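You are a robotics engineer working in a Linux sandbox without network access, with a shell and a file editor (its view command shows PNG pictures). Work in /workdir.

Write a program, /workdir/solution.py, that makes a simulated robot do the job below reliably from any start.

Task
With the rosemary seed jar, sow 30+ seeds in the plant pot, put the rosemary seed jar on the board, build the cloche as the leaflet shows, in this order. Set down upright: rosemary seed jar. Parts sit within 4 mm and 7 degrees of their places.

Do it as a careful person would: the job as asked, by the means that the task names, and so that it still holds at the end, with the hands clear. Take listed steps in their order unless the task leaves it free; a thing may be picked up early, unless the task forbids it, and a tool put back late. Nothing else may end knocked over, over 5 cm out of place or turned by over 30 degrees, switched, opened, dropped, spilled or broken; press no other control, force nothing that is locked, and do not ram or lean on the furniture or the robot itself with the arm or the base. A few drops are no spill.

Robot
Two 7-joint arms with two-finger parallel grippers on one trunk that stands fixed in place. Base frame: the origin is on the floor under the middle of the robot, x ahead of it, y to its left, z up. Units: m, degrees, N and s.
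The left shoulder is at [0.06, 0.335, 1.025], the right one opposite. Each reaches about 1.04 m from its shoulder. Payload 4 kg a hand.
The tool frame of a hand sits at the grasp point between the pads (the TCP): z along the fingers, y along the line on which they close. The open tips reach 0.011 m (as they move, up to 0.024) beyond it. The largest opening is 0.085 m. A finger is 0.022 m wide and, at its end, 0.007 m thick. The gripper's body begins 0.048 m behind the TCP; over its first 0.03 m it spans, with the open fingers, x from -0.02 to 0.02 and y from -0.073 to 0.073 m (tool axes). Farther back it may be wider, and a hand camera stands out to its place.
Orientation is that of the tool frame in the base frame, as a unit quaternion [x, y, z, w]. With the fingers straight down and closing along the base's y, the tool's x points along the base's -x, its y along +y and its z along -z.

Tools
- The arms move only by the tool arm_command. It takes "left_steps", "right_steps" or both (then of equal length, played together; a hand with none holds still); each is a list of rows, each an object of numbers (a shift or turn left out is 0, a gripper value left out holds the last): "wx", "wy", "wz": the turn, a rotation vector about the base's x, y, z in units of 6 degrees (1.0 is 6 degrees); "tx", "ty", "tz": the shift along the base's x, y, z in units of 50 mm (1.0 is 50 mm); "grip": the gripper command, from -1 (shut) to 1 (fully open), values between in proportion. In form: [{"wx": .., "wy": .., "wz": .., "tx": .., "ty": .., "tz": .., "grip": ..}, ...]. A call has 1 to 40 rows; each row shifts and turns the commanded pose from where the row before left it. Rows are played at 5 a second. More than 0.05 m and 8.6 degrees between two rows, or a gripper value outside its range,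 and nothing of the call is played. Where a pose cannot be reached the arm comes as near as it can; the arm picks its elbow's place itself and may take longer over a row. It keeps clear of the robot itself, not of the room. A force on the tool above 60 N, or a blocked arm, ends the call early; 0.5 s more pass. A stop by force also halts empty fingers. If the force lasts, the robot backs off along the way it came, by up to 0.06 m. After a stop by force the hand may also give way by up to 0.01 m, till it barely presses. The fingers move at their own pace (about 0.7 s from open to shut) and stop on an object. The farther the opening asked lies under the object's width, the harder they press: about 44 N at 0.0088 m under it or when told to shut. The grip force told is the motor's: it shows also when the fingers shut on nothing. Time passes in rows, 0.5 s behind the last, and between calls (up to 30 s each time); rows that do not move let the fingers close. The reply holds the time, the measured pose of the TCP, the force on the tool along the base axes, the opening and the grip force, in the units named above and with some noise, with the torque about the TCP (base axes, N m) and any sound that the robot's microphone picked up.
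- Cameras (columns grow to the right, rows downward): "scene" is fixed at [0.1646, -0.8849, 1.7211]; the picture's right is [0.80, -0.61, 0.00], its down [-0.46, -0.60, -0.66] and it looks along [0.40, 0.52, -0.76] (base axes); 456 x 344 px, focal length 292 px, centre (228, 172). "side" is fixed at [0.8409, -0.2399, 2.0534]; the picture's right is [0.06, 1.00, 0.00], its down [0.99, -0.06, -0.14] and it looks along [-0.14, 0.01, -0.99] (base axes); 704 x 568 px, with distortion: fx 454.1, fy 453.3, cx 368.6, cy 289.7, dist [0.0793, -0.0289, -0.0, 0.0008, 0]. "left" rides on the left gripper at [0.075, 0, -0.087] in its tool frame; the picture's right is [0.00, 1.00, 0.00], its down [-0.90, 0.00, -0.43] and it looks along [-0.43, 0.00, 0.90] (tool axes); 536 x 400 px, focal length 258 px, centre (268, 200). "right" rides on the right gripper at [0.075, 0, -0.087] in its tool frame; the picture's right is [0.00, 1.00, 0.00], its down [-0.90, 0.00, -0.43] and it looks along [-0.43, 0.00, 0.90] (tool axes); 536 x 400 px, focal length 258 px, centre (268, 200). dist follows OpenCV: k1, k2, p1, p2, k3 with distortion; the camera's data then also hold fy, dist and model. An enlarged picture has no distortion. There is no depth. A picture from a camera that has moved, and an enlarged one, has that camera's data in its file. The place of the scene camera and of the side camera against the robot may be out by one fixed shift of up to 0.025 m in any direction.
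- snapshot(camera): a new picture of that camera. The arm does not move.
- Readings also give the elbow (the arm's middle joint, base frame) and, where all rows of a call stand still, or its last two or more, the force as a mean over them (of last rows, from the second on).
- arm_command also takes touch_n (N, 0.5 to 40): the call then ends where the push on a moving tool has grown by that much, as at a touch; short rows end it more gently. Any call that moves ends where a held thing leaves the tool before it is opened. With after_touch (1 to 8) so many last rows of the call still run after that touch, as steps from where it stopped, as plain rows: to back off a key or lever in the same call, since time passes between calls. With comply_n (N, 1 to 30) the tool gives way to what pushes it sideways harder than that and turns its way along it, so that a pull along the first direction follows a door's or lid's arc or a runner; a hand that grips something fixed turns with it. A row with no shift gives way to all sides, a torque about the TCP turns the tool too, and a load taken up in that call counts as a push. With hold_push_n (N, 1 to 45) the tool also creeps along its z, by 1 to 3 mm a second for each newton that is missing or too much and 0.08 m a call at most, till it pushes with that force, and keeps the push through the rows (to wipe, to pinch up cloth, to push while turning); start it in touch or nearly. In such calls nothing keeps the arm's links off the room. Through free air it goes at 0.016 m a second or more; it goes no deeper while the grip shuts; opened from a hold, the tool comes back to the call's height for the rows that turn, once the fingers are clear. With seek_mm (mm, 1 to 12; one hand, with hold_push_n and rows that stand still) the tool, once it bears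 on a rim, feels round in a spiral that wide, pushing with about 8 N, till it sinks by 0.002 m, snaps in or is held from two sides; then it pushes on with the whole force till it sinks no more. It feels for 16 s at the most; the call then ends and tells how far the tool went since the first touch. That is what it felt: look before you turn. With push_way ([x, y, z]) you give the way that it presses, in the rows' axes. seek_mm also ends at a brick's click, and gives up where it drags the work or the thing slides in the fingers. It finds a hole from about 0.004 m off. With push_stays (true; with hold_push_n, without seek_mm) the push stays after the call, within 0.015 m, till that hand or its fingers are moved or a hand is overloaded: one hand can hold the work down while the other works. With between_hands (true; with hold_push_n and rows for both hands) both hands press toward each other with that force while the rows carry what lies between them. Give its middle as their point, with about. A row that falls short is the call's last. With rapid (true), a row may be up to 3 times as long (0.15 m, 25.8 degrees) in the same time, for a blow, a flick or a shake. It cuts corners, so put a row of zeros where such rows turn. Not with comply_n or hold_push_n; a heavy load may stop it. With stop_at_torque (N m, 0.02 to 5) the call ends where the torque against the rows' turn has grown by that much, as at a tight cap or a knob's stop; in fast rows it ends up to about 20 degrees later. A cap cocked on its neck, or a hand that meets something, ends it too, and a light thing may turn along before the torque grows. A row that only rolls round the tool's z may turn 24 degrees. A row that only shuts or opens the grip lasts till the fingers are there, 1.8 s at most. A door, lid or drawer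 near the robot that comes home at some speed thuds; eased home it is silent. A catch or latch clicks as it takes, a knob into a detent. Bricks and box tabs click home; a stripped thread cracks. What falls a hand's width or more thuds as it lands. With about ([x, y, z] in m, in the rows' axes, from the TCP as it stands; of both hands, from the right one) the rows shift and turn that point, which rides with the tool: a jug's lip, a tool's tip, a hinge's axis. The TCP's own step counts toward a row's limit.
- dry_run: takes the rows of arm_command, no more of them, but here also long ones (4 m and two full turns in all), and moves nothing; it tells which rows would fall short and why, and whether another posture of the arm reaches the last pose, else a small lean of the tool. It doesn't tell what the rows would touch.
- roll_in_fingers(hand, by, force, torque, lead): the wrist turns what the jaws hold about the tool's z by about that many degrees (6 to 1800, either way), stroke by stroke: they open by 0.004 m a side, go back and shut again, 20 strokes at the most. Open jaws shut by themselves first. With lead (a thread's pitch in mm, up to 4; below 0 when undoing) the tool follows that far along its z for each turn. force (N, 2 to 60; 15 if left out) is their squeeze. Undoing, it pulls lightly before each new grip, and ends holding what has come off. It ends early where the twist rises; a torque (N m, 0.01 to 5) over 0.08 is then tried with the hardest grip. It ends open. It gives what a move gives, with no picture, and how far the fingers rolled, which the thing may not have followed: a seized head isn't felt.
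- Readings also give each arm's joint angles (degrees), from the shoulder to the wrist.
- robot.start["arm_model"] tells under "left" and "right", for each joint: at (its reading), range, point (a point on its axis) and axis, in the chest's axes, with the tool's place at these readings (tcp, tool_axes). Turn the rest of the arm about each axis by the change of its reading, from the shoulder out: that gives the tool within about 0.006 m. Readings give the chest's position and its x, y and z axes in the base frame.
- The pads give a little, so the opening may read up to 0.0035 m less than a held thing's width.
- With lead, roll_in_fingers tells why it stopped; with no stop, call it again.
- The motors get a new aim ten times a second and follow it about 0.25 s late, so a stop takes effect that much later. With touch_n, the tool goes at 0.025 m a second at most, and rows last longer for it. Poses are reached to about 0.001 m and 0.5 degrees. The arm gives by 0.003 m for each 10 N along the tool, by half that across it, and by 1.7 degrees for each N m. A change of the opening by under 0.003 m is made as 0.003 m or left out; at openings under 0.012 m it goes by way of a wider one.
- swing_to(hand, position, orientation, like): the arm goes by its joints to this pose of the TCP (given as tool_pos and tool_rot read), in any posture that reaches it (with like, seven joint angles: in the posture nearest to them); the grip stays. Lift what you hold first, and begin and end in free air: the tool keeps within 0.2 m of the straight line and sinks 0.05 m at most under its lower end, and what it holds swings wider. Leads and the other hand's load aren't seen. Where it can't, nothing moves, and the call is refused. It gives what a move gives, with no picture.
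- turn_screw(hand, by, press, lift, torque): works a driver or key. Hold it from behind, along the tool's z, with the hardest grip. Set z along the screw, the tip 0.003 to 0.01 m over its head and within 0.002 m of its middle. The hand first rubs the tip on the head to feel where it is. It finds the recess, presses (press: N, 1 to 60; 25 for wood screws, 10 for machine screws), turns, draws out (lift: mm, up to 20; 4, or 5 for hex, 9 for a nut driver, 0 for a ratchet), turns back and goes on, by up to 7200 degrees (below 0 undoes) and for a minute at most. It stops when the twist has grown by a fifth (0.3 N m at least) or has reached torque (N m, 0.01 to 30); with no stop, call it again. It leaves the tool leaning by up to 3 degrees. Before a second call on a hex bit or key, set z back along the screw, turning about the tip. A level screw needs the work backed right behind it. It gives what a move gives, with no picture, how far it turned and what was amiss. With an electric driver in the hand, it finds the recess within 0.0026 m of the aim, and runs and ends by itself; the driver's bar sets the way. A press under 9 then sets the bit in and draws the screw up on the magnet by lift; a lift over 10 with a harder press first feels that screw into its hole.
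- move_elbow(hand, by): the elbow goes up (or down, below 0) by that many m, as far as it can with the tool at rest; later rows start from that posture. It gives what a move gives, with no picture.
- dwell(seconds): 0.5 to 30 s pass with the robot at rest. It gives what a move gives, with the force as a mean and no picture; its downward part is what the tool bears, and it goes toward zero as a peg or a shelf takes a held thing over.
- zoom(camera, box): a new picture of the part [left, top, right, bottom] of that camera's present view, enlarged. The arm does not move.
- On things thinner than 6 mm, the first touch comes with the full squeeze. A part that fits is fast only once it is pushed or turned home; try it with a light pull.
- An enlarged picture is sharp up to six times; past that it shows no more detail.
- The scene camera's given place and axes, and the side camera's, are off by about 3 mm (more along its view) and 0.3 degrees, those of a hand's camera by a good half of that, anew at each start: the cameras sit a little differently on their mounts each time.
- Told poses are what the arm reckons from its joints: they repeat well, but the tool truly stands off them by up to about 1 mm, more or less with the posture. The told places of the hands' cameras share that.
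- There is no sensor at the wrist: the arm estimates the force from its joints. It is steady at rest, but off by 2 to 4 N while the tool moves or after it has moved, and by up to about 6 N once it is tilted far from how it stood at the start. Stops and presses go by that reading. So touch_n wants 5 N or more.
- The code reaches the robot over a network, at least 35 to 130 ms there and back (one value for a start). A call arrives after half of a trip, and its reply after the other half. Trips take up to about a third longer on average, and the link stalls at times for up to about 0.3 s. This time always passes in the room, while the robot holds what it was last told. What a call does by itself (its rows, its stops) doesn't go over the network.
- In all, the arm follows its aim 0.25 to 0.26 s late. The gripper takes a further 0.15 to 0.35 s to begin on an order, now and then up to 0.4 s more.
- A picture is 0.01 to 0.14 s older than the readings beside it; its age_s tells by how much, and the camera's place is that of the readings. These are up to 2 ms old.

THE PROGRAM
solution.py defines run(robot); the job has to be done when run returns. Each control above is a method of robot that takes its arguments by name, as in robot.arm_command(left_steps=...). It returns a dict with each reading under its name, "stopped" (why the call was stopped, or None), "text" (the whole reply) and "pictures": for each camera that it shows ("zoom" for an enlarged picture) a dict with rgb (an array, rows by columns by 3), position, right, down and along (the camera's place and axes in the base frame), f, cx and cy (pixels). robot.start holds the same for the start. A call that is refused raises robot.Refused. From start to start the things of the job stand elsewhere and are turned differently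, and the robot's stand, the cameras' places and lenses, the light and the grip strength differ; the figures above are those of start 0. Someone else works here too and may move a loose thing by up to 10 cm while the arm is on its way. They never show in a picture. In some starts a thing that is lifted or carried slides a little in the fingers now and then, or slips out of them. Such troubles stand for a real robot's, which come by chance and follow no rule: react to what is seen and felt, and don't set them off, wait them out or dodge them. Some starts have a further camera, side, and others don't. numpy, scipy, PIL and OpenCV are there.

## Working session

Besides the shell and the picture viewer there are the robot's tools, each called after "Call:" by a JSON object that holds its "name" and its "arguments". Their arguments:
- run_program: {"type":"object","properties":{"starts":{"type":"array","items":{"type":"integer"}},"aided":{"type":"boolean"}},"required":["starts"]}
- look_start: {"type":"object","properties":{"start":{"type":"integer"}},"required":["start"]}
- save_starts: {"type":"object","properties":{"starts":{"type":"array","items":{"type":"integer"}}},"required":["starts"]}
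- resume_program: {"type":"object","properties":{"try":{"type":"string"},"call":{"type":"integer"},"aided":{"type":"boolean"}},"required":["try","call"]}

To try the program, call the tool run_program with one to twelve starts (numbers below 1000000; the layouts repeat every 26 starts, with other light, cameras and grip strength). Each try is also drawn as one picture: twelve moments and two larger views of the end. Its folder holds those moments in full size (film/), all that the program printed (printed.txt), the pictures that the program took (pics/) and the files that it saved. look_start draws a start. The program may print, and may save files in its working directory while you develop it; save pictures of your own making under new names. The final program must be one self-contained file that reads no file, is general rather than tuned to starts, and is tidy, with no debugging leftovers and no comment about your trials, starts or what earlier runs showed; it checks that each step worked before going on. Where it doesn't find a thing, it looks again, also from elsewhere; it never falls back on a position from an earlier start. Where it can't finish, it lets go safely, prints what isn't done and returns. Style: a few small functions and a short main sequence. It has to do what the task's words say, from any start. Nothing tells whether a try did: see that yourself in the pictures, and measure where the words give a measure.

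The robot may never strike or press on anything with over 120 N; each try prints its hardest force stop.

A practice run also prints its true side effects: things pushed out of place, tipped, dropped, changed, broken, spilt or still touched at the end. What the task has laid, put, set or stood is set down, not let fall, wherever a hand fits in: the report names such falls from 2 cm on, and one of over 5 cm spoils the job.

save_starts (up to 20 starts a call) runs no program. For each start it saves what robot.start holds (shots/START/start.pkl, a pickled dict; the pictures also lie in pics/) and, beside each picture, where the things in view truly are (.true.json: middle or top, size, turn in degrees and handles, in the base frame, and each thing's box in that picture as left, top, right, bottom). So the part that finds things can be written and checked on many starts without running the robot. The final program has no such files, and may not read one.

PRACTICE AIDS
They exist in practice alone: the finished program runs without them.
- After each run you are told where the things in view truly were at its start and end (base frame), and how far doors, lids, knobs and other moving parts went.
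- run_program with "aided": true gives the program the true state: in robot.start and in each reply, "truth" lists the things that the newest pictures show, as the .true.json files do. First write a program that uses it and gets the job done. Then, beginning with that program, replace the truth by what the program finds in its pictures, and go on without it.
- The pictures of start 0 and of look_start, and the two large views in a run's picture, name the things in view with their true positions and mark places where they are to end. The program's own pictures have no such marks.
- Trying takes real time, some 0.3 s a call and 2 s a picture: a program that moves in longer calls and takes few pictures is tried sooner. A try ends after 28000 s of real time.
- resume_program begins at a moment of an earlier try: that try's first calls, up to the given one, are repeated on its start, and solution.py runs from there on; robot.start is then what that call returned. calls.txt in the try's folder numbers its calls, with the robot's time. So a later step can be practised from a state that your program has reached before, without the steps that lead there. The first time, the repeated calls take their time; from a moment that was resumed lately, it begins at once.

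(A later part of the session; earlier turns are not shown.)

View /workdir/w/o.png

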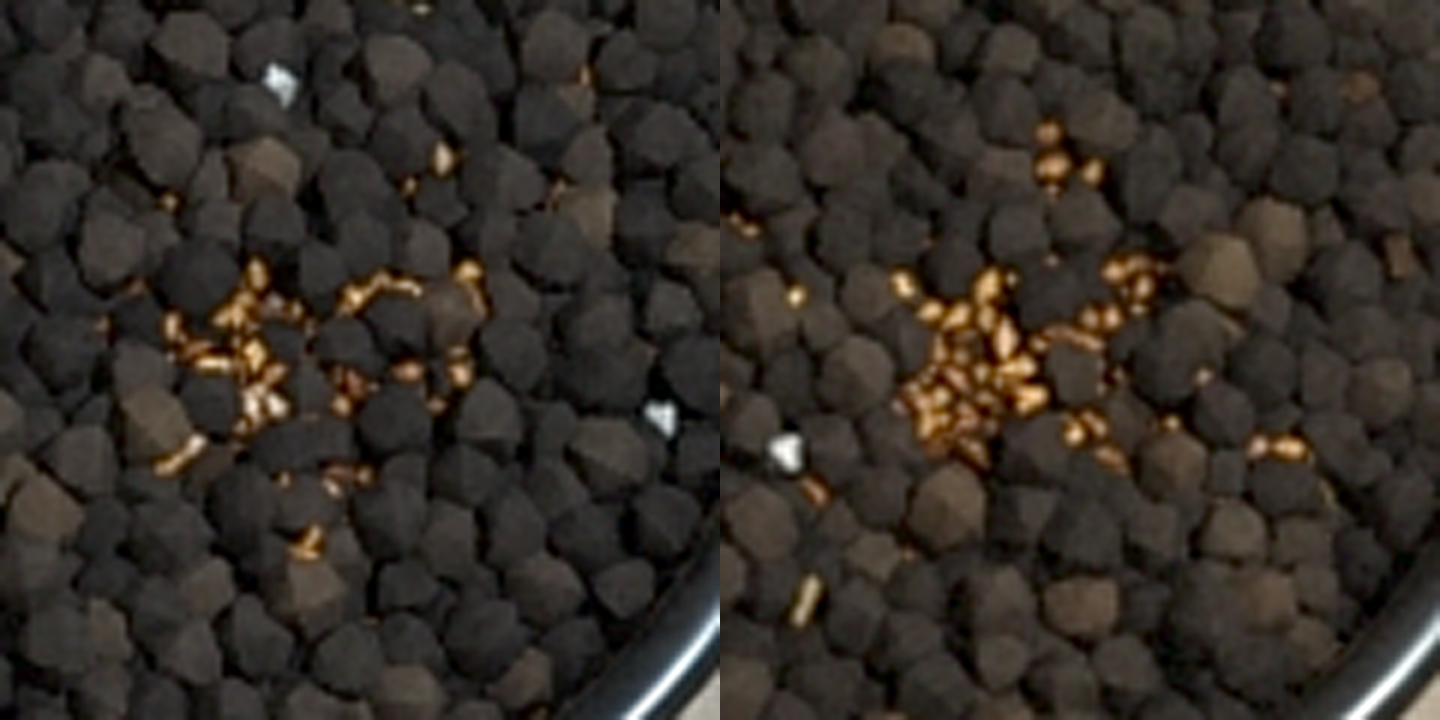

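```bash
cd /workdir && sed -n 330,800p solution.py
```

```text
    return np.vstack([line(start, end, count), line(np.multiply(start, by), np.multiply(end, by), count)])


# Outline points, patches (colour and points), the weight of each, and whether the look's x turns to the camera.
# Each row of `least` is enough to accept it: a share of the outline, a share of the first patch, which glare may wash
# out, and the second patch's lead over the third.
Look = namedtuple('Look', 'outline patches weights least round')


def look_of(least, outline, patches=(), is_round=True):
    return Look(np.vstack(outline), [(colour, points[:, :3]) for colour, _, points in patches],
                np.array([1] + [weight for _, weight, _ in patches]), np.atleast_2d(least), is_round)


def tinted(colour, weight, inside, outside):
    return [(colour, weight, np.vstack(inside)), (colour, -weight, outside)]


PADS = [mirrored(start, end, count, (1, -1, 1)) for start, end, count in (
    ((0.011, 0.0441, 0.0082), (0.011, 0.0494, 0.0082), 6), ((0.011, 0.0441, -0.0255), (0.011, 0.0494, -0.0255), 6),
    ((0.011, 0.0442, -0.024), (0.011, 0.0442, 0.008), 10), ((0.011, 0.0493, -0.024), (0.011, 0.0493, 0.008), 10),
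    ((0.006, 0.0429, 0.0118), (-0.007, 0.0429, 0.0118), 10), ((-0.0108, 0.0429, -0.024), (-0.0108, 0.0429, 0.006), 16))]
ROUND_SOCKET = [ring(0.008, 0, 24), ring(0.0044, 0, 16)]
SLOT = [frame(0.0077, 0.012, 0, (8, 6)), frame(0.0022, 0.0068, 0, (8, 4))]
POT_RIM = [ring(0.0476, 0.0819, 64, thick=0.002)]
DARK_RIM = tinted('dark', 0.7, ring(0.0476, 0.082), ring(0.0508, 0.083))
SOIL = [('soil', 0.5, np.vstack([ring(0.012, 0.075, 8), ring(0.025, 0.075, 16)]))]
DISH_RIM = np.vstack([ring(0.0837, 0.0219, 48), ring(0.0789, 0.0219, 48)])
LOOKS = {
    'pads': look_of(0.3, PADS, is_round=False),
    'board': look_of(0.3, [frame(0.28, 0.1, 0, (20, 48))], is_round=False),
    'dish': look_of([(0.42, 0.3), (0.54, 0)], [DISH_RIM, ring(0.0837, 0, 12, 70)],
                    tinted('blue', 0.3, ring(0.072, 0.015, 16), ring(0.105, 0.01, 12))),
    'dish under glass': look_of(0.2, [DISH_RIM[np.abs(DISH_RIM[:, 0]) < 0.045]]),
    'sockets': look_of(0.3, [shifted(ROUND_SOCKET, (SOCKET_RADIUS, 0, SOCKET_TOP)),
                             shifted(SLOT, (-SOCKET_RADIUS, 0, SOCKET_TOP))], is_round=False),
    'stake hole': look_of(0.3, [frame(0.0028, 0.0067, 0, (8, 4))], is_round=False),
    'thermometer hole': look_of(0.4, [ring(0.0034, 0, 16)]),
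    'stake socket': look_of(0.3, SLOT, is_round=False),
    'thermometer socket': look_of(0.3, ROUND_SOCKET + [flanks(-0.02, 0, (0.008, 0.008), 4)]),
    'pot': look_of([(0.45, 0.6), (0.65, 0.4)], POT_RIM, SOIL + DARK_RIM, is_round=False),
    'jar': look_of([(0.4, 0.5), (0.58, 0)],
                   [ring(0.0152, 0.070, 40, thick=0.0017), ring(0.0152, 0.070, 24, thick=-0.0017),
                    flanks(0.004, 0.056, (0.0201, 0.0201))],
                   tinted('green', 0.3, ring(0.0152, 0.071, 16), ring(0.024, 0.071, 8))),
    'fallen jar': look_of((0.27, 0.3),
                          [laid(ring(0.0152, 0.070, 12, thick=0.0017)), laid(ring(0.0195, 0.001, 12)),
                           laid(flanks(0.004, 0.056, (0.0201, 0.0201), 14))],
                          [('wire', 0.4, laid(ring(0.0152, 0.070, 8, 90)))]
                          + tinted('tint', 0.6, shifted([frame(0.018, 0.011, 0.02, (1, 3))], 0.02 * X),
                                   shifted([frame(0.05, 0.032, 0.02, (2, 4))], 0.012 * X)), is_round=False),
    'dome': look_of([(0.35, 0.3), (0.5, 0)],
                    [ring(0.0189, 0.186), ring(0.0132, 0.186, 24), flanks(0.16, 0.184, (0.0188, 0.0188), 6),
                     ring(0.0733, 0.0027, 24, thick=0.0017), ring(0.0733, 0.0027, 24, thick=-0.0017)],
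                    tinted('green', 0.3, [ring(0.016, 0.186, 12), ring(0.018, 0.176, 6, 50)], ring(0.035, 0.18, 12))),
    'plug': look_of([(0.35, 0.3), (0.56, 0)],
                    [ring(0.0177, 0.025), flanks(0.014, 0.024, (0.0188, 0.0188), 4), ring(0.0188, 0.0128, 12, 60)],
                    tinted('yellow', 0.3, [ring(0.015, 0.025, 12), ring(0.018, 0.019, 6, 50)], ring(0.034, 0.02, 12))),
    'holder': look_of(0.35, [frame(0.0198, 0.07, 0.029, (24, 12)), shifted([ring(0.0034, 0.029, 10)], ROD_OFFSET * Y),
                             shifted([frame(0.0028, 0.0067, 0.029, (4, 2))], -ROD_OFFSET * Y)], is_round=False),
    'stake': look_of(0.38, [frame(0.0015, 0.009, 0.115, (8, 4))] + [
        mirrored((0.0015, y, 0.085), (0.0015, y, 0.113), 4, (-1, 1, 1)) for y in (0.009, -0.009)], is_round=False),
    'thermometer': look_of([(0.46, 0.5), (0.6, 0)], [ring(0.0058, 0.115, 20), flanks(0.095, 0.114, (0.0068, 0.0068))],
                           tinted('red', 0.3, [ring(0.004, 0.115, 4), ring(0.0068, 0.111, 6, 60)],
                                  ring(0.012, 0.115, 12))),
    'held pot': look_of(0.5, POT_RIM, DARK_RIM, is_round=False),
    'held stake': look_of(0.45, [mirrored((0.0015, 0.006, 0.0005), (0.0015, 0.006, 0.025), 10, (-1, 1, 1)),
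                                 line((-0.0012, 0.006, 0), (0.0012, 0.006, 0), 10)],
                          tinted('tan', 0.3, line((0, 0.006, 0.0004), (0, 0.006, 0.004)),
                                 line((0, 0.006, -0.0004), (0, 0.006, -0.004))), is_round=False),
    'held thermometer': look_of(0.3, [mirrored((0, 0.0007, 0.0002), (0, 0.0024, 0.004), 10, (1, -1, 1)),
                                      flanks(0.005, 0.064, (0.0025, 0.0025), 12), ring(0.0006, 0.0003, 4, 60),
                                      ring(0.0069, 0.0719, 12, 60), flanks(0.074, 0.09, (0.0069, 0.0069), 4)]),
}
LOOKS.update({'held ' + name: LOOKS[name]._replace(least=np.array([[0.28]])) for name in ('jar', 'dome', 'plug')})
LOOKS['holder from near'] = LOOKS['holder']._replace(least=np.array([[0.25]]))
LOOKS['jar from afar'] = LOOKS['jar']._replace(least=np.array([[0.57]]))
LOOKS['fallen jar from afar'] = LOOKS['fallen jar']._replace(least=np.array([[0.42, 0.6, 0.08]]))

# Hue with its tolerance in degrees, and the saturation that counts in full.
COLOURS = {'blue': (200, 35, 0.2), 'green': (150, 55, 0.22), 'yellow': (51, 22, 0.5), 'red': (2, 14, 0.45),
           'tan': (35, 20, 0.5)}


# ---------------------------------------------------------------- pictures

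def ramp(value, low, high):
    return np.clip((value - low) / (high - low), 0, 1)


class View:
    """A picture with its camera, and its maps of edges and colours."""

    def __init__(self, picture, eye, turn=Rot.identity()):
        self.rgb, self.eye, self.f = picture['rgb'].astype(np.float32), eye, picture['f']
        self.axes = turn.apply([picture['right'], picture['down'], picture['along']])
        self.centre = np.array([picture['cx'], picture['cy']]) - 0.5
        self.maps = {}

    def local(self, points):
        return (points - self.eye) @ self.axes.T

    def pixels(self, local):
        return self.centre + self.f * local[..., :2] / np.maximum(local[..., 2:], 0.01)

    def edges(self):
        """Edge direction as a doubled angle; its length is near 1 on the crest of any clear edge."""
        smooth = cv2.GaussianBlur(np.sqrt(self.rgb), (0, 0), 1.0)
        dx, dy = (cv2.Scharr(smooth, -1, *order) / 32 for order in ((1, 0), (0, 1)))
        xx, yy, xy = (dx * dx).sum(2), (dy * dy).sum(2), (dx * dy).sum(2)
        floor = 0.02 + 3 * np.percentile(xx + yy, 30)
        return ((xx - yy + 2j * xy) / (cv2.dilate(xx + yy, np.ones((3, 3))) + floor)).astype(np.complex64)

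    def soil(self):
        """Where the picture is dark and crumbly."""
        grey = np.sqrt(self.rgb).mean(2)
        crumbs = np.abs(gaussian_filter(grey, 1.5) - gaussian_filter(grey, 4))
        return ramp(gaussian_filter(crumbs, 4), 0.1, 0.2) * ramp(gaussian_filter(grey, 4), 9, 7.5)

    def redness(self):
        return self.rgb[..., 0] - self.rgb[..., 1]

    def grey(self):
        return self.rgb.mean(2)

    def dark(self):
        """Where the picture is dark but for thin glints."""
        return ramp(cv2.morphologyEx(self.grey(), cv2.MORPH_OPEN, np.ones((11, 11))), 80, 50)

    def wire(self):
        """Where the picture has thin dark lines."""
        return ramp(self.grey() / (cv2.morphologyEx(self.grey(), cv2.MORPH_CLOSE, np.ones((31, 31))) + 1), 0.6, 0.3)

    def tint(self):
        """How much greener than red the picture is, as it is through the jar's glass."""
        return ramp(-cv2.blur(self.redness(), (5, 5)) / (cv2.blur(self.grey(), (5, 5)) + 5), -0.5, 0.2)

    def colour(self, name):
        hue, saturation, value = cv2.split(cv2.cvtColor(cv2.blur(self.rgb, (3, 3)) / 255, cv2.COLOR_RGB2HSV))
        wanted, tolerance, full = COLOURS[name]
        return (ramp(np.abs((hue - wanted + 180) % 360 - 180), tolerance, tolerance / 2)
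                * ramp(saturation, 0.6 * full, full) * ramp(value, 0.04, 0.1))

    def layer(self, name, blur):
        if (name, blur) not in self.maps:
            if blur:
                made = gaussian_filter(self.layer(name, 0), blur) * (np.sqrt(1 + blur) if name == 'edges' else 1)
            else:
                made = self.colour(name) if name in COLOURS else getattr(self, name)()
            self.maps[name, blur] = made
        return self.maps[name, blur]

    def sample(self, name, local, blur=0):
        at = self.pixels(local)
        return map_coordinates(self.layer(name, blur), [at[..., 1], at[..., 0]], order=int(blur < 2))


def turns(poses):
    """The rotations of poses, each given as foot, tilt as a level rotation vector, yaw, and squash along x."""
    return (Rot.from_rotvec(poses[..., 3:6] * [1, 1, 0], degrees=True)
            * Rot.from_rotvec(poses[..., 3:6] * Z, degrees=True))


def placing(view, look, poses):
    """For each pose, the look's axes and its foot in the camera's frame."""
    if look.round:
        poses = np.c_[poses[:, :5], bearing(view.eye - poses[:, :3]), poses[:, 6]]
    axes = view.axes @ turns(poses).as_matrix() * (1 - poses[:, None, 6:] * X)
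    return axes.transpose(0, 2, 1), view.local(poses[:, None, :3])


def outline_at(view, look, axes, feet):
    """The outline's points in the camera's frame, and their normals in the picture as complex numbers."""
    points, wire = look.outline[:, :3] @ axes + feet, look.outline[:, 6:]
    normals = np.cross(points, look.outline[:, 3:6] @ axes)
    square = (normals ** 2).sum(-1, keepdims=True)
    return (points + normals * wire / np.sqrt(np.maximum(square - wire ** 2, 1e-5)),
            normals[..., 0] + 1j * normals[..., 1] + 1e-12)


def match(view, look, poses, blur=0):
    """For each pose, the share of the outline that lies on edges and of each patch that has its colour."""
    axes, feet = placing(view, look, poses)
    points, normals = outline_at(view, look, axes, feet)
    shares = [(view.sample('edges', points, blur) * normals.conj() / normals).real]
    shares += [view.sample(colour, spots @ axes + feet, blur) for colour, spots in look.patches]
    return np.column_stack([share.mean(1) for share in shares])


def fit(view, look, pose, reach, gain=0.0):
    """The best pose near a guess, or None where the look isn't there: a grid search, then differential evolution.

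    Each row of reach is the largest change of the pose in one way. The guess stays unless it is beaten by `gain`.
    """
    size = np.linalg.norm(look.outline[:, :3], axis=1).max()
    spans, step = np.linalg.norm(reach * np.r_[1, 1, 1, np.radians([size] * 3), size], axis=1), 0.001
    while np.prod(2 * np.ceil(spans / step) + 1) > 20000:
        step *= 1.2
    counts = np.ceil(spans / step)
    tries = np.array(list(itertools.product(*[np.arange(-n, n + 1) / n for n in counts])))
    blur, random = 0.1 * step * view.f / max(0.1, view.local(pose[:3])[2]), np.random.default_rng(0)
    for shrink in 0.85 ** np.arange(30):
        scores = match(view, look, pose + tries @ reach, min(2, int(blur * shrink))) @ look.weights
        order = np.argsort(0.02 * (tries ** 2).sum(1) - scores)
        elite = tries[order[:80]]
        a, b, c = random.choice(elite, (3, 800))
        tries = np.vstack([elite, a + 0.6 * (b - c) + 0.3 * shrink * random.normal(size=a.shape) / counts]).clip(-1, 1)
    poses = np.array([pose, pose + elite[0] @ reach])
    shares = match(view, look, poses)
    best = np.argmax(shares @ look.weights + (gain, 0))
    evidence = np.r_[shares[best, :2], -np.diff(shares[best, 2:4])]
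    return poses[best] if (evidence[:look.least.shape[1]] >= look.least).all(1).any() else None


def ways(level=0.0, up=0.0, yaw=0.0, tilt=0.0, pivot=0.0, squash=0.0):
    """The reach of a fit along the base's axes; it tilts about a point `pivot` above the foot."""
    sizes = np.array([level, level, up, tilt, tilt, yaw, squash])
    reach = np.diag(sizes)
    reach[3, 1], reach[4, 0] = np.radians(tilt) * pivot, -np.radians(tilt) * pivot
    return reach[sizes > 0]


class Camera:
    """A hand's camera; the pads in its first picture tell where on the hand it really sits."""

    def __init__(self, arm):
        self.arm, self.first, self.to_tool = arm, arm.robot.start['pictures'][arm.hand], arm.rot.inv()
        self.size = np.array(self.first['rgb'].shape[1::-1])
        told = self.to_tool.apply(self.first['position'] - arm.pos)
        pads = fit(View(self.first, told, self.to_tool), LOOKS['pads'], np.zeros(7), ways(0.006, 0.008))
        self.mount = told if pads is None else told - pads[:3]

    @property
    def eye(self):
        return self.arm.pos + self.arm.rot.apply(self.mount)

    def enlarge(self, low, high):
        reply = self.arm.robot.zoom(camera=self.arm.hand, box=np.r_[low, high].astype(int).tolist())
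        return View(reply['pictures']['zoom'], self.eye)

    def whole(self):
        """The whole view, put together from its four quarters enlarged."""
        half = self.size // 2
        rows = [[self.enlarge(half * (x, y), half * (x + 1, y + 1)) for x in (0, 1)] for y in (0, 1)]
        view = rows[0][0]
        view.rgb = np.vstack([np.hstack([tile.rgb for tile in row]) for row in rows])
        return view

    def close_up(self, look, poses):
        """A picture that holds the look at all these poses, and the part of the look that is in view."""
        lens = View(self.first, self.eye, self.arm.rot * self.to_tool)
        points = outline_at(lens, look, *placing(lens, look, poses))[0]
        at = lens.pixels(points)
        inside = ((at[0] > 0) & (at[0] < self.size)).all(1)
        if inside.mean() < 0.3:
            return None, None
        at = at[:, inside].reshape(-1, 2).clip(0, self.size)
        least = max(1 / 6, lens.f * 0.08 / np.median(points[..., 2]) / self.size[1])
        box = self.size * np.clip((1.15 * np.ptp(at, axis=0) / self.size).max(), least, 1)
        low = ((at.min(0) + at.max(0) - box) / 2).clip(0, self.size - box)
        return self.enlarge(low, low + box), look._replace(outline=look.outline[inside])

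    def measure(self, name, foot, reach, yaw=0.0, axis=Z, squash=0.0, gain=0.0):
        """The pose of a look near a guess, or None where it isn't there."""
        guess = np.r_[foot, Rot.align_vectors([axis], [Z])[0].as_rotvec(degrees=True)[:2], yaw, squash]
        view, look = self.close_up(LOOKS[name], guess + np.vstack([0 * guess, reach, -reach]))
        return view and fit(view, look, guess, reach, gain)


# ---------------------------------------------------------------- the bench and the ways over it

class Bench:
    """The arms, and where the foot of each thing was last seen and how it was turned."""

    def __init__(self, robot):
        self.arms = [Arm(robot, 'left'), Arm(robot, 'right')]
        self.at, self.yaw, self.blind, self.sown = {}, {}, [], False

    def other(self, arm):
        return self.arms[arm is self.arms[0]]

    def cylinders(self, *left_out):
        """What the arms keep clear of: the things, the robot's trunk and the leaflet's side of the table."""
        rows = [(*p[:2], radius, p[2] + top) for name, p in self.at.items() if name not in left_out
                for radius, top in SHAPES.get(name, [])]
        rows += [(0, 0, 0.05, 2.0)] + [(0.06, y, 0.12, 0.89) for y in (-0.35, -0.12, 0.12, 0.35)]
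        if 'holder' in self.at:
            along, across = heading(self.yaw['holder'] + 90), heading(self.yaw['holder'])
            rows += [(*(self.at['holder'] + u * along + v * across)[:2], 0.012, self.at['holder'][2] + HOLDER_TOP)
                     for u in np.linspace(-0.061, 0.061, 8) for v in (-0.01, 0.01)]
        if 'board' in self.at:
            x, y = self.at['board'][:2]
            rows += [(x + dx, y - dy, 0.05, 1.07) for dx in (-0.06, 0, 0.06) for dy in np.arange(0.356, 0.7, 0.1)]
        return np.array(rows)

    def height_over(self, name, start, end):
        """Lowest height of a thing's foot that clears all that stands between two places."""
        cylinders = self.cylinders(name)
        line = np.linspace(start[:2], end[:2], 40)
        gaps = np.linalg.norm(line[:, None] - cylinders[:, :2], axis=-1).min(0) - cylinders[:, 2]
        height = cylinders[gaps < SHAPES[name][0][0] + 0.02, 3].max(initial=BOARD) + (0.03 if name in RODS else 0.015)
        return max(height, JAR_ALOFT) if name == 'jar' else height

    def outward(self, name):
        """From the dish's middle toward a rod's socket."""
        return heading(self.yaw['dish']) * (1 if name == 'thermometer' else -1)

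    def seat(self, name):
        """Where a part's foot is to end."""
        base, height = SEATS[name]
        return self.at[base] + height * Z + (SOCKET_RADIUS * self.outward(name) if name in RODS else 0)

    def free_spots(self):
        """The places on the board with most room around them."""
        cylinders, yaw = self.cylinders('jar'), self.yaw['board']
        spots = np.array([self.at['board'] + u * heading(yaw) + v * heading(yaw + 90)
                          for u in np.arange(-0.24, 0.245, 0.015) for v in np.arange(-0.06, 0.065, 0.02)])
        room = (np.linalg.norm(spots[:, None, :2] - cylinders[:, :2], axis=-1) - cylinders[:, 2]).min(1)
        return spots[room > 0.75 * room.max()]


def tcp_for(name, foot, rot):
    return foot + GRIPS[name].height * Z - rot.apply(GRIPS[name].reach * Z)


def leaving(pos, rot, back):
    """From a pose back along the fingers, then up."""
    away = pos - back * rot.apply(Z)
    return [(pos, rot), (away, rot), (at_height(away, max(away[2] + 0.01, HIGH)), rot)]


def yaws_for(name, slot=0.0):
    """The fingers are in line with the flat stake's slot, and nearly so for the thermometer, which is to turn little.

    A hand that lies low comes from the robot's side only.
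    """
    if name in RODS:
        return slot % 180 - 90 + np.array([0] if name == 'stake' else [-24, -12, 0, 12, 24])
    return range(-60, 61, 12) if GRIPS[name].roll else range(-96, 97, 12)


def fetch_leg(bench, name, lean):
    """From high up to a stand-off, on to the grasp, and up with the thing; not from where it was lost from sight."""
    grip, foot, paths = GRIPS[name], bench.at[name], []
    lifted = at_height(foot, bench.height_over(name, foot, bench.seat(name)))
    yaws = yaws_for(name, bench.yaw['holder'])
    failed = [yaw for place, yaw in bench.blind if apart(place, foot) < 0.01]
    for yaw in [yaw for yaw in yaws if all(abs(yaw - other) > 18 for other in failed)] or yaws:
        rot = attitude(yaw, lean, grip.roll)
        paths.append(leaving(tcp_for(name, foot, rot), rot, grip.standoff)[::-1] + [(tcp_for(name, lifted, rot), rot)])
    return Leg(paths, bench.cylinders(name), grip.opening)


def place_leg(bench, name, lean):
    """Across to above the seat, down, and away; the pot must not hide a rod's socket from the camera."""
    grip, paths = GRIPS[name], []
    seats = bench.free_spots() if name == 'jar' else [bench.seat(name)]
    yaws = yaws_for(name, bench.yaw['dish'])
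    if name in RODS:
        yaws = [yaw for yaw in yaws if heading(yaw) @ bench.outward(name) < 0.1]
    for yaw, seat in itertools.product(yaws, seats):
        rot, above = attitude(yaw, lean, grip.roll), at_height(seat, bench.height_over(name, bench.at[name], seat))
        paths.append([(tcp_for(name, above, rot), rot)] + leaving(tcp_for(name, seat, rot), rot, 0.07))
    return Leg(paths, bench.cylinders(name, *['pot'] * (name in RODS)), grip.opening)


def pour_leg(bench):
    """The jar's mouth stays over the pot's middle and sinks while the hand rolls, and back."""
    grip, paths = GRIPS['jar'], []
    mouth = attitude(0, grip.leans[0], 180).inv().apply((0.086 - grip.height) * Z)
    for yaw, way in itertools.product(yaws_for('jar'), (1, -1)):
        path = []
        for roll in np.linspace(0, 160, 11):
            rot = attitude(yaw, np.interp(roll, (0, 90, 160), (grip.leans[0], 76, 93)), 180 + way * roll)
            height = np.interp(roll, (0, 90, 125, 150), (JAR_ALOFT + 0.086 - MAT, 0.175, 0.147, 0.137))
            path.append((bench.at['pot'] + height * Z - rot.apply(mouth), rot))
        paths.append(path + path[-2::-1])
    return Leg(paths, bench.cylinders('jar', 'pot'), 0.04)


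def righting_leg(bench, lean):
    """Down to the fallen jar and up; then the hand leans over till the jar is upright, and sets it where it stood."""
    name, home, paths = 'fallen jar', bench.at['jar'], []
    yaw = bench.yaw[name] % 360 - 180
    rot = attitude(yaw, -lean, 180)
    grasp = tcp_for(name, bench.at[name], rot)
    for last in [last + turn for last in yaws_for('jar') for turn in (-360, 0, 360) if abs(last + turn - yaw) < 200]:
        turning = [(grasp + share * (home - grasp) + (0.07 + 0.1 * share) * Z,
                    attitude(yaw + share * (last - yaw), 90 * share - lean, 180)) for share in np.linspace(0, 1, 7)]
        upright = turning[-1][1]
        paths.append([(grasp + 0.12 * Z, rot), (grasp, rot), *turning,
                      *leaving(home + JAR_WAIST * Z, upright, 0.08)])
    return Leg(paths, bench.cylinders('jar'), GRIPS[name].opening)


def plans_for(bench, name):
    """The legs that take a thing to its seat, for each lean of the hand."""
    for lean in GRIPS[name].leans:
        pouring = [] if bench.sown else [pour_leg(bench)]
        yield [fetch_leg(bench, name, lean), *pouring, place_leg(bench, name, lean)]


def pose_plan(bench, pos, rot):
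    return [Leg([[(np.array(pos), rot)]], bench.cylinders(), 0.085)]


def rise(arm):
    if arm.pos[2] < HIGH - 0.02:
        arm.move(at_height(arm.pos, HIGH))


def park(bench, arm):
    """Out of the way at its own side, with its camera on the board."""
    spot = (0.32, 0.56 * arm.side, 1.25)
    if np.linalg.norm(arm.pos - spot) > 0.02:
        _, posture, path = best_way(arm, pose_plan(bench, spot, attitude(-50 * arm.side, 58, 180)), swing=True)
        arm.swing(*path[0], posture)


def begin(bench, plans):
    """Swings an arm to the start of the first easy plan, or else of the easiest; the other arm parks."""
    for arm in bench.arms:
        rise(arm)
    options = []
    for rank, legs in enumerate(plans):
        for arm in bench.arms:
            cost, posture, path = best_way(arm, legs, swing=True)
            options.append((cost + 3 * rank, posture, path, arm))
        cost, posture, path, arm = min(options, key=lambda option: option[0])
        if cost < 5:
            break
    if cost > 200:
        raise Setback('no arm has a clear way')
    park(bench, bench.other(arm))
    arm.swing(*path[0], posture)
    return arm, path


# ---------------------------------------------------------------- finding the things

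LOOKOUTS = [(0.45, 0.0), (0.60, 0.0), (0.36, 0.0), (0.50, 0.22), (0.50, -0.22)]
FIRST_HEIGHTS = {'thermometer': BOARD + HOLDER_FLOOR, 'jar': MAT, 'pot': MAT}

# How far from its guess a thing is looked for: level, in height (from near only) and in yaw.
REACHES = {'board': (0.1, 0, 10), 'holder': (0.016, 0.004, 8), 'dish': (0.012, 0, 0), 'thermometer': (0.016, 0, 0),
           'stake': (0.008, 0, 4), 'fallen jar': (0.012, 0.006, 12)}


def locate(bench, arm, name, guess=None, look=None, leeway=1.0):
    """Looks for a thing near a guess, or near where it was last seen, and notes where it is.

    The thermometer may lean, and then its top counts. A pot that has been held may still be a little oval.
    """
    guess = bench.at[name] if guess is None else guess
    level, up, yaw = leeway * np.array(REACHES.get(name, (0.012, 0.005, 0)))
    near = np.linalg.norm(guess - arm.camera.eye) < 0.36
    tilt, squash = 7 * (name == 'thermometer'), 0.03 * (name == 'pot' and name in bench.yaw)
    pose = arm.camera.measure(look or name, guess, ways(level, up * near, yaw, tilt, ROD_LENGTH, squash),
                              bench.yaw.get(name, 0), squash=squash)
    if pose is None:
        return False
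    bench.at[name] = pose[:3] + ROD_LENGTH * at_height(turns(pose).apply(Z), 0)
    if yaw:
        bench.yaw[name] = pose[5]
    if name == 'holder':
        bench.at['stake'] = pose[:3] - ROD_OFFSET * heading(pose[5] + 90) + HOLDER_FLOOR * Z
        bench.at['thermometer'][2] = bench.at['stake'][2]
    return True


def candidates(bench, name):
```

```bash
cd /workdir && sed -n 800,1277p solution.py
```

```text
def candidates(bench, name):
    """Poses all over the table; a fallen jar lies near where it stood, any way round."""
    height = bench.at[name][2] if name in bench.at else FIRST_HEIGHTS.get(name, BOARD)
    ranges = np.arange(0.42, 1.12, 0.004), np.arange(-0.55, 0.65, 0.004), [height], [0]
    if name == 'fallen jar':
        (x, y, height), span = bench.at['jar'], np.arange(-0.18, 0.18, 0.004)
        ranges = x + span, y + span, [height], range(0, 360, 12)
    return np.array([(x, y, z, 0, 0, yaw, 0) for x, y, z, yaw in itertools.product(*ranges)])


def search(bench, arm, view, name):
    """Tries the likeliest places of a wide picture in enlarged ones; the dome's neck must not pass for the jar."""
    look, grid = LOOKS[name], candidates(bench, name)
    scores = np.concatenate([match(view, look, part, 2) for part in np.array_split(grid, 20)]) @ look.weights
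    for _ in range(4):
        best = grid[np.argmax(scores)]
        if name == 'fallen jar':
            bench.yaw[name] = best[5]
        if locate(bench, arm, name, best[:3], name + ' from afar' * ('jar' in name), 1.7 if name == 'dish' else 1):
            return True
        scores[np.linalg.norm(grid[:, :3] - best[:3], axis=1) < 0.03] = -np.inf
    return False


def find_dish(bench, arm, view):
    """Its sockets confirm it and tell how it is turned; once they may be hidden, they count only if it has moved."""
    before = bench.at.get('dish')
    if not search(bench, arm, view, 'dish'):
        return False
    seen = bench.at.pop('dish')
    if before is not None:
        bench.at['dish'] = before
        if apart(before, seen) < 0.008:
            return True
    pose = arm.camera.measure('sockets', seen, ways(0.004, 0, 180))
    if pose is not None:
        bench.at['dish'], bench.yaw['dish'] = seen, pose[5]
    return pose is not None


def find(bench, arm, view, name):
    """The dish leads to the board, and the thermometer to the holder with the stake."""
    if name == 'dish':
        return find_dish(bench, arm, view)
    if name == 'board':
        if 'dish' not in bench.yaw:
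            return False
        bench.yaw.setdefault('board', bench.yaw['dish'])
        return locate(bench, arm, 'board', bench.at['dish'])
    if name == 'stake':
        if 'board' not in bench.yaw or not search(bench, arm, view, 'thermometer'):
            return False
        across = heading(bench.yaw.setdefault('holder', bench.yaw['board']) + 90)
        return locate(bench, arm, 'holder', bench.at['thermometer'] - ROD_OFFSET * across - HOLDER_FLOOR * Z)
    return search(bench, arm, view, name)


def lookouts(bench, places):
    """Brings an arm to one place above the table after another."""
    for x, y in places:
        with suppress(Setback):
            yield begin(bench, [pose_plan(bench, (x, y, 1.28), attitude(0, 36, 180))])[0]


def survey(bench, names, optional=(), first=0):
    """Finds things, from as many lookouts as it takes."""
    missing = [*optional, *names]
    for arm in lookouts(bench, LOOKOUTS[first:] + LOOKOUTS[:first]):
        view = arm.camera.whole()
        missing = [name for name in missing if not find(bench, arm, view, name)]
        if not missing:
            break
    if set(missing) & set(names):
        raise Trouble('not found: ' + ', '.join(missing))


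def sight_dish(bench):
    """A close look at the dish before the pot hides it; the board may lie high, so the height seen counts by half."""
    near, rot = bench.at['dish'] + (-0.1, 0, 0.16), attitude(0, 36, 180)
    arm, path = begin(bench, [[Leg([[(at_height(near, HIGH), rot), (near, rot)]], bench.cylinders(), 0.085)]])
    seen = None if arm.move(*path[1]) else arm.camera.measure('dish', bench.at['dish'], ways(0.012, 0.006))
    if seen is None:
        raise Setback('the dish is not where it was')
    bench.at['dish'] = at_height(seen, (seen[2] + BOARD) / 2)


def count_seeds(bench, arm):
    """The number of seeds that show on the soil, by the area of their colour."""
    if not locate(bench, arm, 'pot'):
        return 0
    view, _ = arm.camera.close_up(LOOKS['pot'], np.r_[bench.at['pot'], 0, 0, 0, 0][None])
    pitch = 0.0003
    grid = np.array(list(itertools.product(np.arange(-0.04, 0.04, pitch), repeat=2)))
    soil = bench.at['pot'] + np.insert(grid[np.linalg.norm(grid, axis=1) < 0.038], 2, 0.078, axis=1)
    redness, grey = (view.sample(layer, view.local(soil)) for layer in ('redness', 'grey'))
    return (redness - np.median(redness) > 10 + 0.3 * np.median(grey)).sum() * pitch ** 2 / SEED_AREA


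# ---------------------------------------------------------------- taking and carrying

PLAY = {'jar': ways(0.007, 0.010, tilt=10, pivot=0.06), 'pot': ways(0.007, 0.010, tilt=8, pivot=0.082),
        'stake': ways(0.001, 0, tilt=7, pivot=0.114), 'thermometer': ways(0.001, 0.008, tilt=10, pivot=0.114),
        'dome': ways(0.005, 0.008, tilt=7, pivot=0.18), 'plug': ways(0.006, 0.007)}


def inspect(arm):
    """Measures how the held thing lies in the fingers; the deeper the tapered pot hangs, the more oval it is."""
    name = arm.load.name
    squash = np.interp(arm.pos[2] - arm.foot[2], (0.040, 0.054), (0.058, 0.095)) * (name == 'pot')
    for leeway in (1, 2) if arm.read('width') > GRIPS[name].empty else ():
        pose = arm.camera.measure('held ' + name, arm.foot, leeway * PLAY[name], bearing(arm.rot.apply(Y)),
                                  arm.rot.apply(arm.load.axis), squash, gain=0.15 * (name in RODS))
        if pose is not None:
            return arm.hold(name, pose[:3], turns(pose).apply(Z))
    raise Setback(f'the {name} has slipped')


def carry(arm, poses, **speed):
    """Moves with a load; where the robot stops for a slip, goes on only if the load is still there."""
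    for pose in poses:
        for _ in range(4):
            stopped = arm.move(*pose, **speed)
            if not stopped:
                break
            arm.come_to_rest()
            inspect(arm)
        if stopped:
            raise Setback(stopped)


def pose_for(arm, foot, rot=None, axis=Z):
    """The pose of the TCP, turned as little as can be from rot, that has the load's foot and axis as given."""
    rot = arm.aim[1] if rot is None else rot
    rot = Rot.align_vectors([axis], [rot.apply(arm.load.axis)])[0] * rot
    return foot - rot.apply(arm.load.foot), rot


def lift(arm, height):
    if height > arm.foot[2] + 0.002:
        carry(arm, [pose_for(arm, at_height(arm.foot, height))], step=0.015, turn=3)


def close_in(bench, arm, name, path):
    """Goes to the grasp in short moves, and looks before each that the thing is still there."""
    grip, rot = GRIPS[name], path[0][1]
    landmark, look = ('holder', 'holder from near') if name == 'stake' else (name, name)
    arm.grip(grip.opening)
    if grip.roll and not locate(bench, arm, landmark):
        raise Setback(f'the {name} is not where it was')
    for share in (1, 0.65, 0.3, 0):
        stopped = arm.move(tcp_for(name, bench.at[name], rot) - share * grip.standoff * rot.apply(Z), rot,
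                           step=0.03 if share == 1 else 0.012)
        if stopped or not locate(bench, arm, landmark, look=look, leeway=1 if share == 1 else 0.3):
            arm.shift((share - 1) * grip.standoff * rot.apply(Z), step=0.012)
            bench.blind.append((bench.at[name], bearing(rot.apply(Z))))
            raise Setback(stopped or f'the {name} is not where it was')
    arm.move(tcp_for(name, bench.at[name], rot), step=0.004)


def fetch(bench, name):
    """Takes a thing and lifts it; gives the arm and the lean of its hand."""
    arm, path = begin(bench, plans_for(bench, name))
    close_in(bench, arm, name, path)
    arm.grip(GRIPS[name].squeeze)
    arm.come_to_rest()
    arm.hold(name, bench.at[name], Z)
    arm.taken_as = path[0][1]
    carry(arm, [(arm.aim[0] + (0.04 if name in RODS else 0.018) * Z, arm.aim[1])], step=0.008)
    inspect(arm)
    bench.at[name] = at_height(arm.foot, bench.at[name][2])
    lift(arm, bench.height_over(name, arm.foot, bench.seat(name)))
    return arm, np.degrees(np.arccos(-path[0][1].apply(Z)[2]))


def cross_over(bench, arm, foot, rot, axis=Z):
    """Carries the load upright to a place, high enough for all that stands between."""
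    height = max(foot[2], arm.foot[2], bench.height_over(arm.load.name, arm.foot, foot))
    lift(arm, height)
    carry(arm, [pose_for(arm, at_height(foot, height), rot, axis), pose_for(arm, foot, rot, axis)], step=0.018, turn=3)
    inspect(arm)


def bring_over(bench, arm, lean, aside=0.0, axis=Z):
    """Carries the load to above its seat; gives the seat."""
    name = arm.load.name
    _, _, path = best_way(arm, [place_leg(bench, name, lean)], swing=False)
    above, seat = (pos - tcp_for(name, 0 * Z, rot) for pos, rot in path[:2])
    cross_over(bench, arm, above + aside, path[0][1], axis)
    return seat


def line_up(arm, foot, axis=Z):
    """Sets the load's foot and axis, and takes up what the arm falls short."""
    carry(arm, [pose_for(arm, foot, axis=axis)], step=0.008, turn=2)
    for _ in range(3):
        if apart(arm.foot, foot) > 0.0003:
            arm.shift(foot - arm.foot, step=0.008)
    if apart(arm.foot, foot) > 0.002:
        raise Setback('the arm falls short')


def lower(arm, height, step=0.002, touch=6):
    """Straight down till the load's foot is at that height; tells whether it met something before."""
    return bool(arm.shift((height - arm.foot[2]) * Z, step=step, touch_n=touch))


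def release(bench, arm):
    """Opens and draws away; beside the tapered pot the hand first sinks back to where there is room."""
    name, foot, grip = arm.load.name, arm.foot, GRIPS[arm.load.name]
    arm.grip(grip.opening)
    arm.load, bench.at[name], bench.yaw[name] = None, foot, bearing(arm.rot.apply(Y))
    if name == 'pot':
        arm.move(at_height(arm.pos, foot[2] + grip.height - 0.003), step=0.004)
    arm.shift(arm.rot.apply(-0.08 * Z) if grip.roll else 0.04 * Z, step=0.012)


def insert(arm, hole, mouth, yaw, axis=Z):
    """Sights a hole, lowers the held rod into it and gives its place.

    A miss tells the height of the rod's tip; after more misses the rod is tried a little nearer and farther.
    """
    name, ahead = arm.load.name, heading(bearing(arm.rot.apply(Z)))
    for nudge in (0, 0, -0.0012, 0.0012, -0.0024, 0.0024):
        inspect(arm)
        seen = arm.camera.measure(hole, mouth, ways(0.005, 0, 3 * (name == 'stake')), yaw)
        if seen is None:
            raise Setback(f'the {hole} is not where it was')
        line_up(arm, seen[:3] + nudge * ahead + 0.02 * Z, axis)
        if not lower(arm, mouth[2] - 0.015) or arm.foot[2] < mouth[2] - 0.008:
            return seen[:3]
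        arm.hold(name, at_height(arm.foot, mouth[2]), arm.rot.apply(arm.load.axis))
        arm.shift(0.022 * Z, step=0.004)
    raise Setback(f'the {name} does not go into the {hole}')


def put_back(bench, arm, home):
    """The load may have slid unseen, so it goes back high and comes down by touch."""
    name = arm.load.name
    height = max(arm.foot[2], bench.height_over(name, arm.foot, home)) + 0.02
    way = [pose_for(arm, at_height(arm.foot, height)), pose_for(arm, at_height(home, height), arm.taken_as),
           pose_for(arm, home + 0.047 * Z, arm.taken_as)]
    for pose in way:
        for _ in range(3):
            if not arm.move(*pose, step=0.015, turn=3):
                break
    if name in RODS:
        with suppress(Setback):
            insert(arm, name + ' hole', home + (HOLDER_TOP - HOLDER_FLOOR) * Z, bench.yaw['holder'])
    if lower(arm, home[2] - 0.003, step=0.003) and name == 'pot':
        arm.hold(name, at_height(arm.foot, home[2]), Z)


def let_go(bench):
    """Puts what a hand may still hold back where it was taken, and lifts the hands."""
    for arm in bench.arms:
        if arm.load:
            name = arm.load.name
            home = bench.at[name]
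            if arm.read('width') > GRIPS[name].empty:
                put_back(bench, arm, home)
            release(bench, arm)
            bench.at[name] = home
        rise(arm)


# ---------------------------------------------------------------- the steps

def pour(bench, arm, lean):
    """Empties the jar over the pot's middle, after a last look at the pot with the jar on its side."""
    _, _, path = best_way(arm, [pour_leg(bench), place_leg(bench, 'jar', lean)], swing=False)
    cross_over(bench, arm, at_height(bench.at['pot'], JAR_ALOFT), path[0][1])
    carry(arm, path[1:6])
    planned = bench.at['pot']
    if not locate(bench, arm, 'pot'):
        carry(arm, path[4::-1])
        raise Setback('the pot is not where it was')
    path = [(pos + bench.at['pot'] - planned, rot) for pos, rot in path]
    carry(arm, path[6:9])
    carry(arm, path[9:12], turn=3)
    arm.wait(1.0)
    carry(arm, path[12:], turn=8)
    inspect(arm)


def stand_up(bench):
    """Stands the fallen jar up again."""
    name, home = 'fallen jar', bench.at['jar']
    to_foot = heading(bench.yaw[name])
    arm, path = begin(bench, ([righting_leg(bench, lean)] for lean in GRIPS[name].leans))
    close_in(bench, arm, name, path)
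    arm.grip(GRIPS[name].squeeze)
    arm.come_to_rest()
    arm.hold('jar', bench.at.pop(name) + GRIPS[name].height * Z + JAR_WAIST * to_foot, -to_foot)
    arm.taken_as = path[-1][1]
    carry(arm, path[2:-3], step=0.015)
    inspect(arm)
    line_up(arm, home + 0.012 * Z)
    settle(arm, home[2])
    release(bench, arm)


def watch(bench, arm, name):
    """Asks the parked hand's camera whether a thing that the load hides has been moved."""
    seen = bench.other(arm).camera.measure(name, bench.at[name], ways(0.11))
    if seen is not None and apart(seen, bench.at[name]) > 0.01:
        raise Setback(f'the {name} was moved')


def settle(arm, height, step=0.002):
    """Sets the load down, and sees that it stands upright and as low as its seat."""
    lower(arm, height - 0.005, step)
    inspect(arm)
    if arm.foot[2] > height + 0.006 or arm.rot.apply(arm.load.axis)[2] < np.cos(np.radians(5)):
        raise Setback(f'the {arm.load.name} caught on something')


def set_jar(bench, arm, lean):
    if not bench.sown:
        pour(bench, arm, lean)
    spot = bring_over(bench, arm, lean)
    line_up(arm, spot + 0.012 * Z)
    inspect(arm)
    line_up(arm, spot + 0.008 * Z)
    settle(arm, spot[2])
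    release(bench, arm)


def set_pot(bench, arm, lean):
    seat = bring_over(bench, arm, lean)
    line_up(arm, seat + 0.018 * Z)
    watch(bench, arm, 'dish')
    inspect(arm)
    line_up(arm, seat + 0.014 * Z)
    settle(arm, seat[2], step=0.0015)
    release(bench, arm)


def set_rod(bench, arm, lean):
    """The rod passes the pot's rim a little to the outside, and drops the last bit as the fingers cannot follow.

    Seen from so near, the two sockets also tell best where the dish is.
    """
    name = arm.load.name
    out = bench.outward(name)
    tilt = 0.04 * out * (name == 'thermometer')
    mouth = bring_over(bench, arm, lean, 0.004 * out, Z + tilt) + (SOCKET_TOP - DISH_FLOOR) * Z
    line_up(arm, mouth + 0.022 * Z + 0.003 * out, Z + tilt)
    socket = insert(arm, name + ' socket', mouth, bench.yaw['dish'], Z + tilt)
    bench.at['dish'] = bench.at['dish'] + (socket - mouth) / (1 + RODS.index(name))
    release(bench, arm)


def set_dome(bench, arm, lean):
    """The dome passes the rods' tops midway between them, as they may lean, and is centred below them.

    Little of the dish shows through the glass, so that look counts by half; after a touch the dome is tried aside.
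    """
    out, known = bench.outward('thermometer'), bench.at['dish']
    aside = out * (0.0025 + out @ ((bench.at['stake'] + bench.at['thermometer']) / 2 - known))
    bring_over(bench, arm, lean)
    if not locate(bench, arm, 'dish', look='dish under glass', leeway=0.25):
        raise Setback('the dish is not where it was')
    bench.at['dish'] = (known + bench.at['dish']) / 2
    seat = bench.seat('dome')
    for nudge in (0 * X, X, -X, Y, -Y):
        line_up(arm, seat + aside + 0.0015 * nudge + 0.128 * Z)
        if not lower(arm, seat[2] + 0.03, step=0.005):
            line_up(arm, seat + 0.0025 * nudge + 0.024 * Z)
            lower(arm, seat[2] - 0.006, step=0.003)
            if arm.foot[2] < seat[2] + 0.004:
                return release(bench, arm)
        arm.shift((seat[2] + 0.13 - arm.foot[2]) * Z, step=0.01)
        inspect(arm)
    raise Setback('the dome does not go down')


def press(arm, top):
    """Pushes down on a place with the shut fingertips."""
    arm.grip(0)
    arm.move(top + 0.014 * Z - arm.aim[1].apply(FINGERTIP), step=0.012)
    arm.shift(-0.034 * Z, step=0.002, touch_n=38)
    arm.shift(0.06 * Z, step=0.012)
    arm.grip(0.085)


def set_plug(bench, arm, lean):
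    """The plug is started in its hole from the grip, and then pushed home."""
    bring_over(bench, arm, lean)
    for _ in range(3):
        if not locate(bench, arm, 'dome', look='held dome'):
            raise Setback('the dome is not where it was')
        seat = bench.seat('plug')
        line_up(arm, seat + 0.016 * Z)
        lower(arm, seat[2] - 0.006, touch=14)
        inspect(arm)
        if arm.foot[2] < seat[2] + 0.009:
            release(bench, arm)
            return press(arm, seat + 0.025 * Z)
        arm.shift(0.025 * Z, step=0.004)
        inspect(arm)
    raise Setback('the plug does not go in')


SETTERS = {'jar': set_jar, 'pot': set_pot, 'stake': set_rod, 'thermometer': set_rod, 'dome': set_dome, 'plug': set_plug}


def sits(bench, arm, name):
    """Whether the thing is seen standing in its place."""
    seat = at_height(bench.at[name], bench.at['board'][2]) if name == 'jar' else bench.seat(name)
    if not locate(bench, arm, name, seat):
        return False
    return apart(bench.at[name], seat) < (0.014 if name in RODS else 0.006) and abs(bench.at[name][2] - seat[2]) < 0.004


def find_again(bench, name, attempt):
    """Looks for a thing and for what it goes to; a jar that isn't seen standing may have fallen over."""
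    bench.at.pop('fallen jar', None)
    try:
        survey(bench, [name], optional=[SEATS[name][0] if bench.sown else 'pot'], first=attempt)
    except Trouble:
        if name != 'jar':
            raise
        survey(bench, ['fallen jar'])


def make_room(bench):
    """Where the jar crowds the plug, it goes to a freer place on the board."""
    if apart(bench.at['jar'], bench.at['plug']) < 0.075:
        put(bench, 'jar')
        bench.blind.clear()


def put(bench, name):
    """Takes a thing to its place; after a setback, looks around and starts over."""
    for attempt in range(4):
        try:
            if 'fallen jar' in bench.at:
                stand_up(bench)
            if name == 'pot':
                sight_dish(bench)
            if name == 'plug' and attempt > 1:
                make_room(bench)
            arm, lean = fetch(bench, name)
            SETTERS[name](bench, arm, lean)
            if sits(bench, arm, name) or any(sits(bench, arm, name) for arm in lookouts(bench, LOOKOUTS[:2])):
                return
            print(f'The {name} does not sit in its place.')
        except Setback as setback:
            print(f'Setback: {setback}.')
            let_go(bench)
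        find_again(bench, name, attempt)
    raise Trouble(f'the {name} could not be put in its place')


def sow(bench):
    for _ in range(2):
        put(bench, 'jar')
        bench.sown = any(count_seeds(bench, arm) >= SEEDS_WANTED for arm in lookouts(bench, LOOKOUTS[1::-1]))
        if bench.sown:
            return
    raise Trouble('too few seeds show in the pot')


def run(robot):
    bench = Bench(robot)
    to_do = list(SETTERS)
    try:
        survey(bench, ['dish', 'board', 'stake', 'dome', 'plug', 'jar', 'pot'])
        while to_do:
            if to_do[0] == 'jar':
                sow(bench)
            else:
                put(bench, to_do[0])
            to_do.pop(0)
        print('Done: the seeds are sown, the jar is on the board and the cloche is built.')
    except (Trouble, robot.Refused) as trouble:
        print(f'Stopped: {trouble}. Not done: {", ".join(to_do)}.')
    let_go(bench)
```

```bash
cd /workdir && cmp solution.py w/solution_078.py && echo same; cat w/pm.py; cat w/cp.py; wc -l runs/079_start266/calls.txt; grep -n -i -E "slip|left the|slid|thud|crack" runs/079_start266/calls.txt | cut -c1-220 | head -20; head -5 runs/079_start266/calls.txt | cut -c1-250; ls runs/079_start266/film
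```

```text
same
import sys,cv2,numpy as np
# python w/pm.py RUNDIR COLS SIZE n n n
d,cols,size=sys.argv[1],int(sys.argv[2]),int(sys.argv[3]); ims=[]
for n in sys.argv[4:]:
    im=cv2.imread(f'/workdir/runs/{d}/pics/{int(n):03d}_zoom.png'); im=(255*(im/255)**0.8).astype(np.uint8)
    im=cv2.resize(im,(size,size*3//4),interpolation=cv2.INTER_AREA); cv2.putText(im,n,(3,14),0,0.5,(0,255,255),1); ims.append(im)
while len(ims)%cols: ims.append(0*ims[0])
cv2.imwrite('/workdir/w/o.png',np.vstack([np.hstack(ims[i:i+cols]) for i in range(0,len(ims),cols)]))
import sys,os
d=sys.argv[1]
z=[int(l.split()[0]) for l in open(f'/workdir/runs/{d}/calls.txt') if l.strip().endswith('zoom')]
p=sorted(int(f[:3]) for f in os.listdir(f'/workdir/runs/{d}/pics') if f.endswith('zoom.png'))
m=dict(zip(z,p)); print(' '.join(str(m[int(c)]) for c in sys.argv[2:]))
311 runs/079_start266/calls.txt
1 2.2 s arm_command
2 7.8 s swing_to
3 17.2 s swing_to
4 17.3 s zoom
5 17.3 s zoom
00_0s.png
01_44s.png
02_65s.png
03_93s.png
04_118s.png
05_161s.png
06_190s.png
07_248s.png
08_309s.png
09_387s.png
10_463s.png
11_555s.png
```

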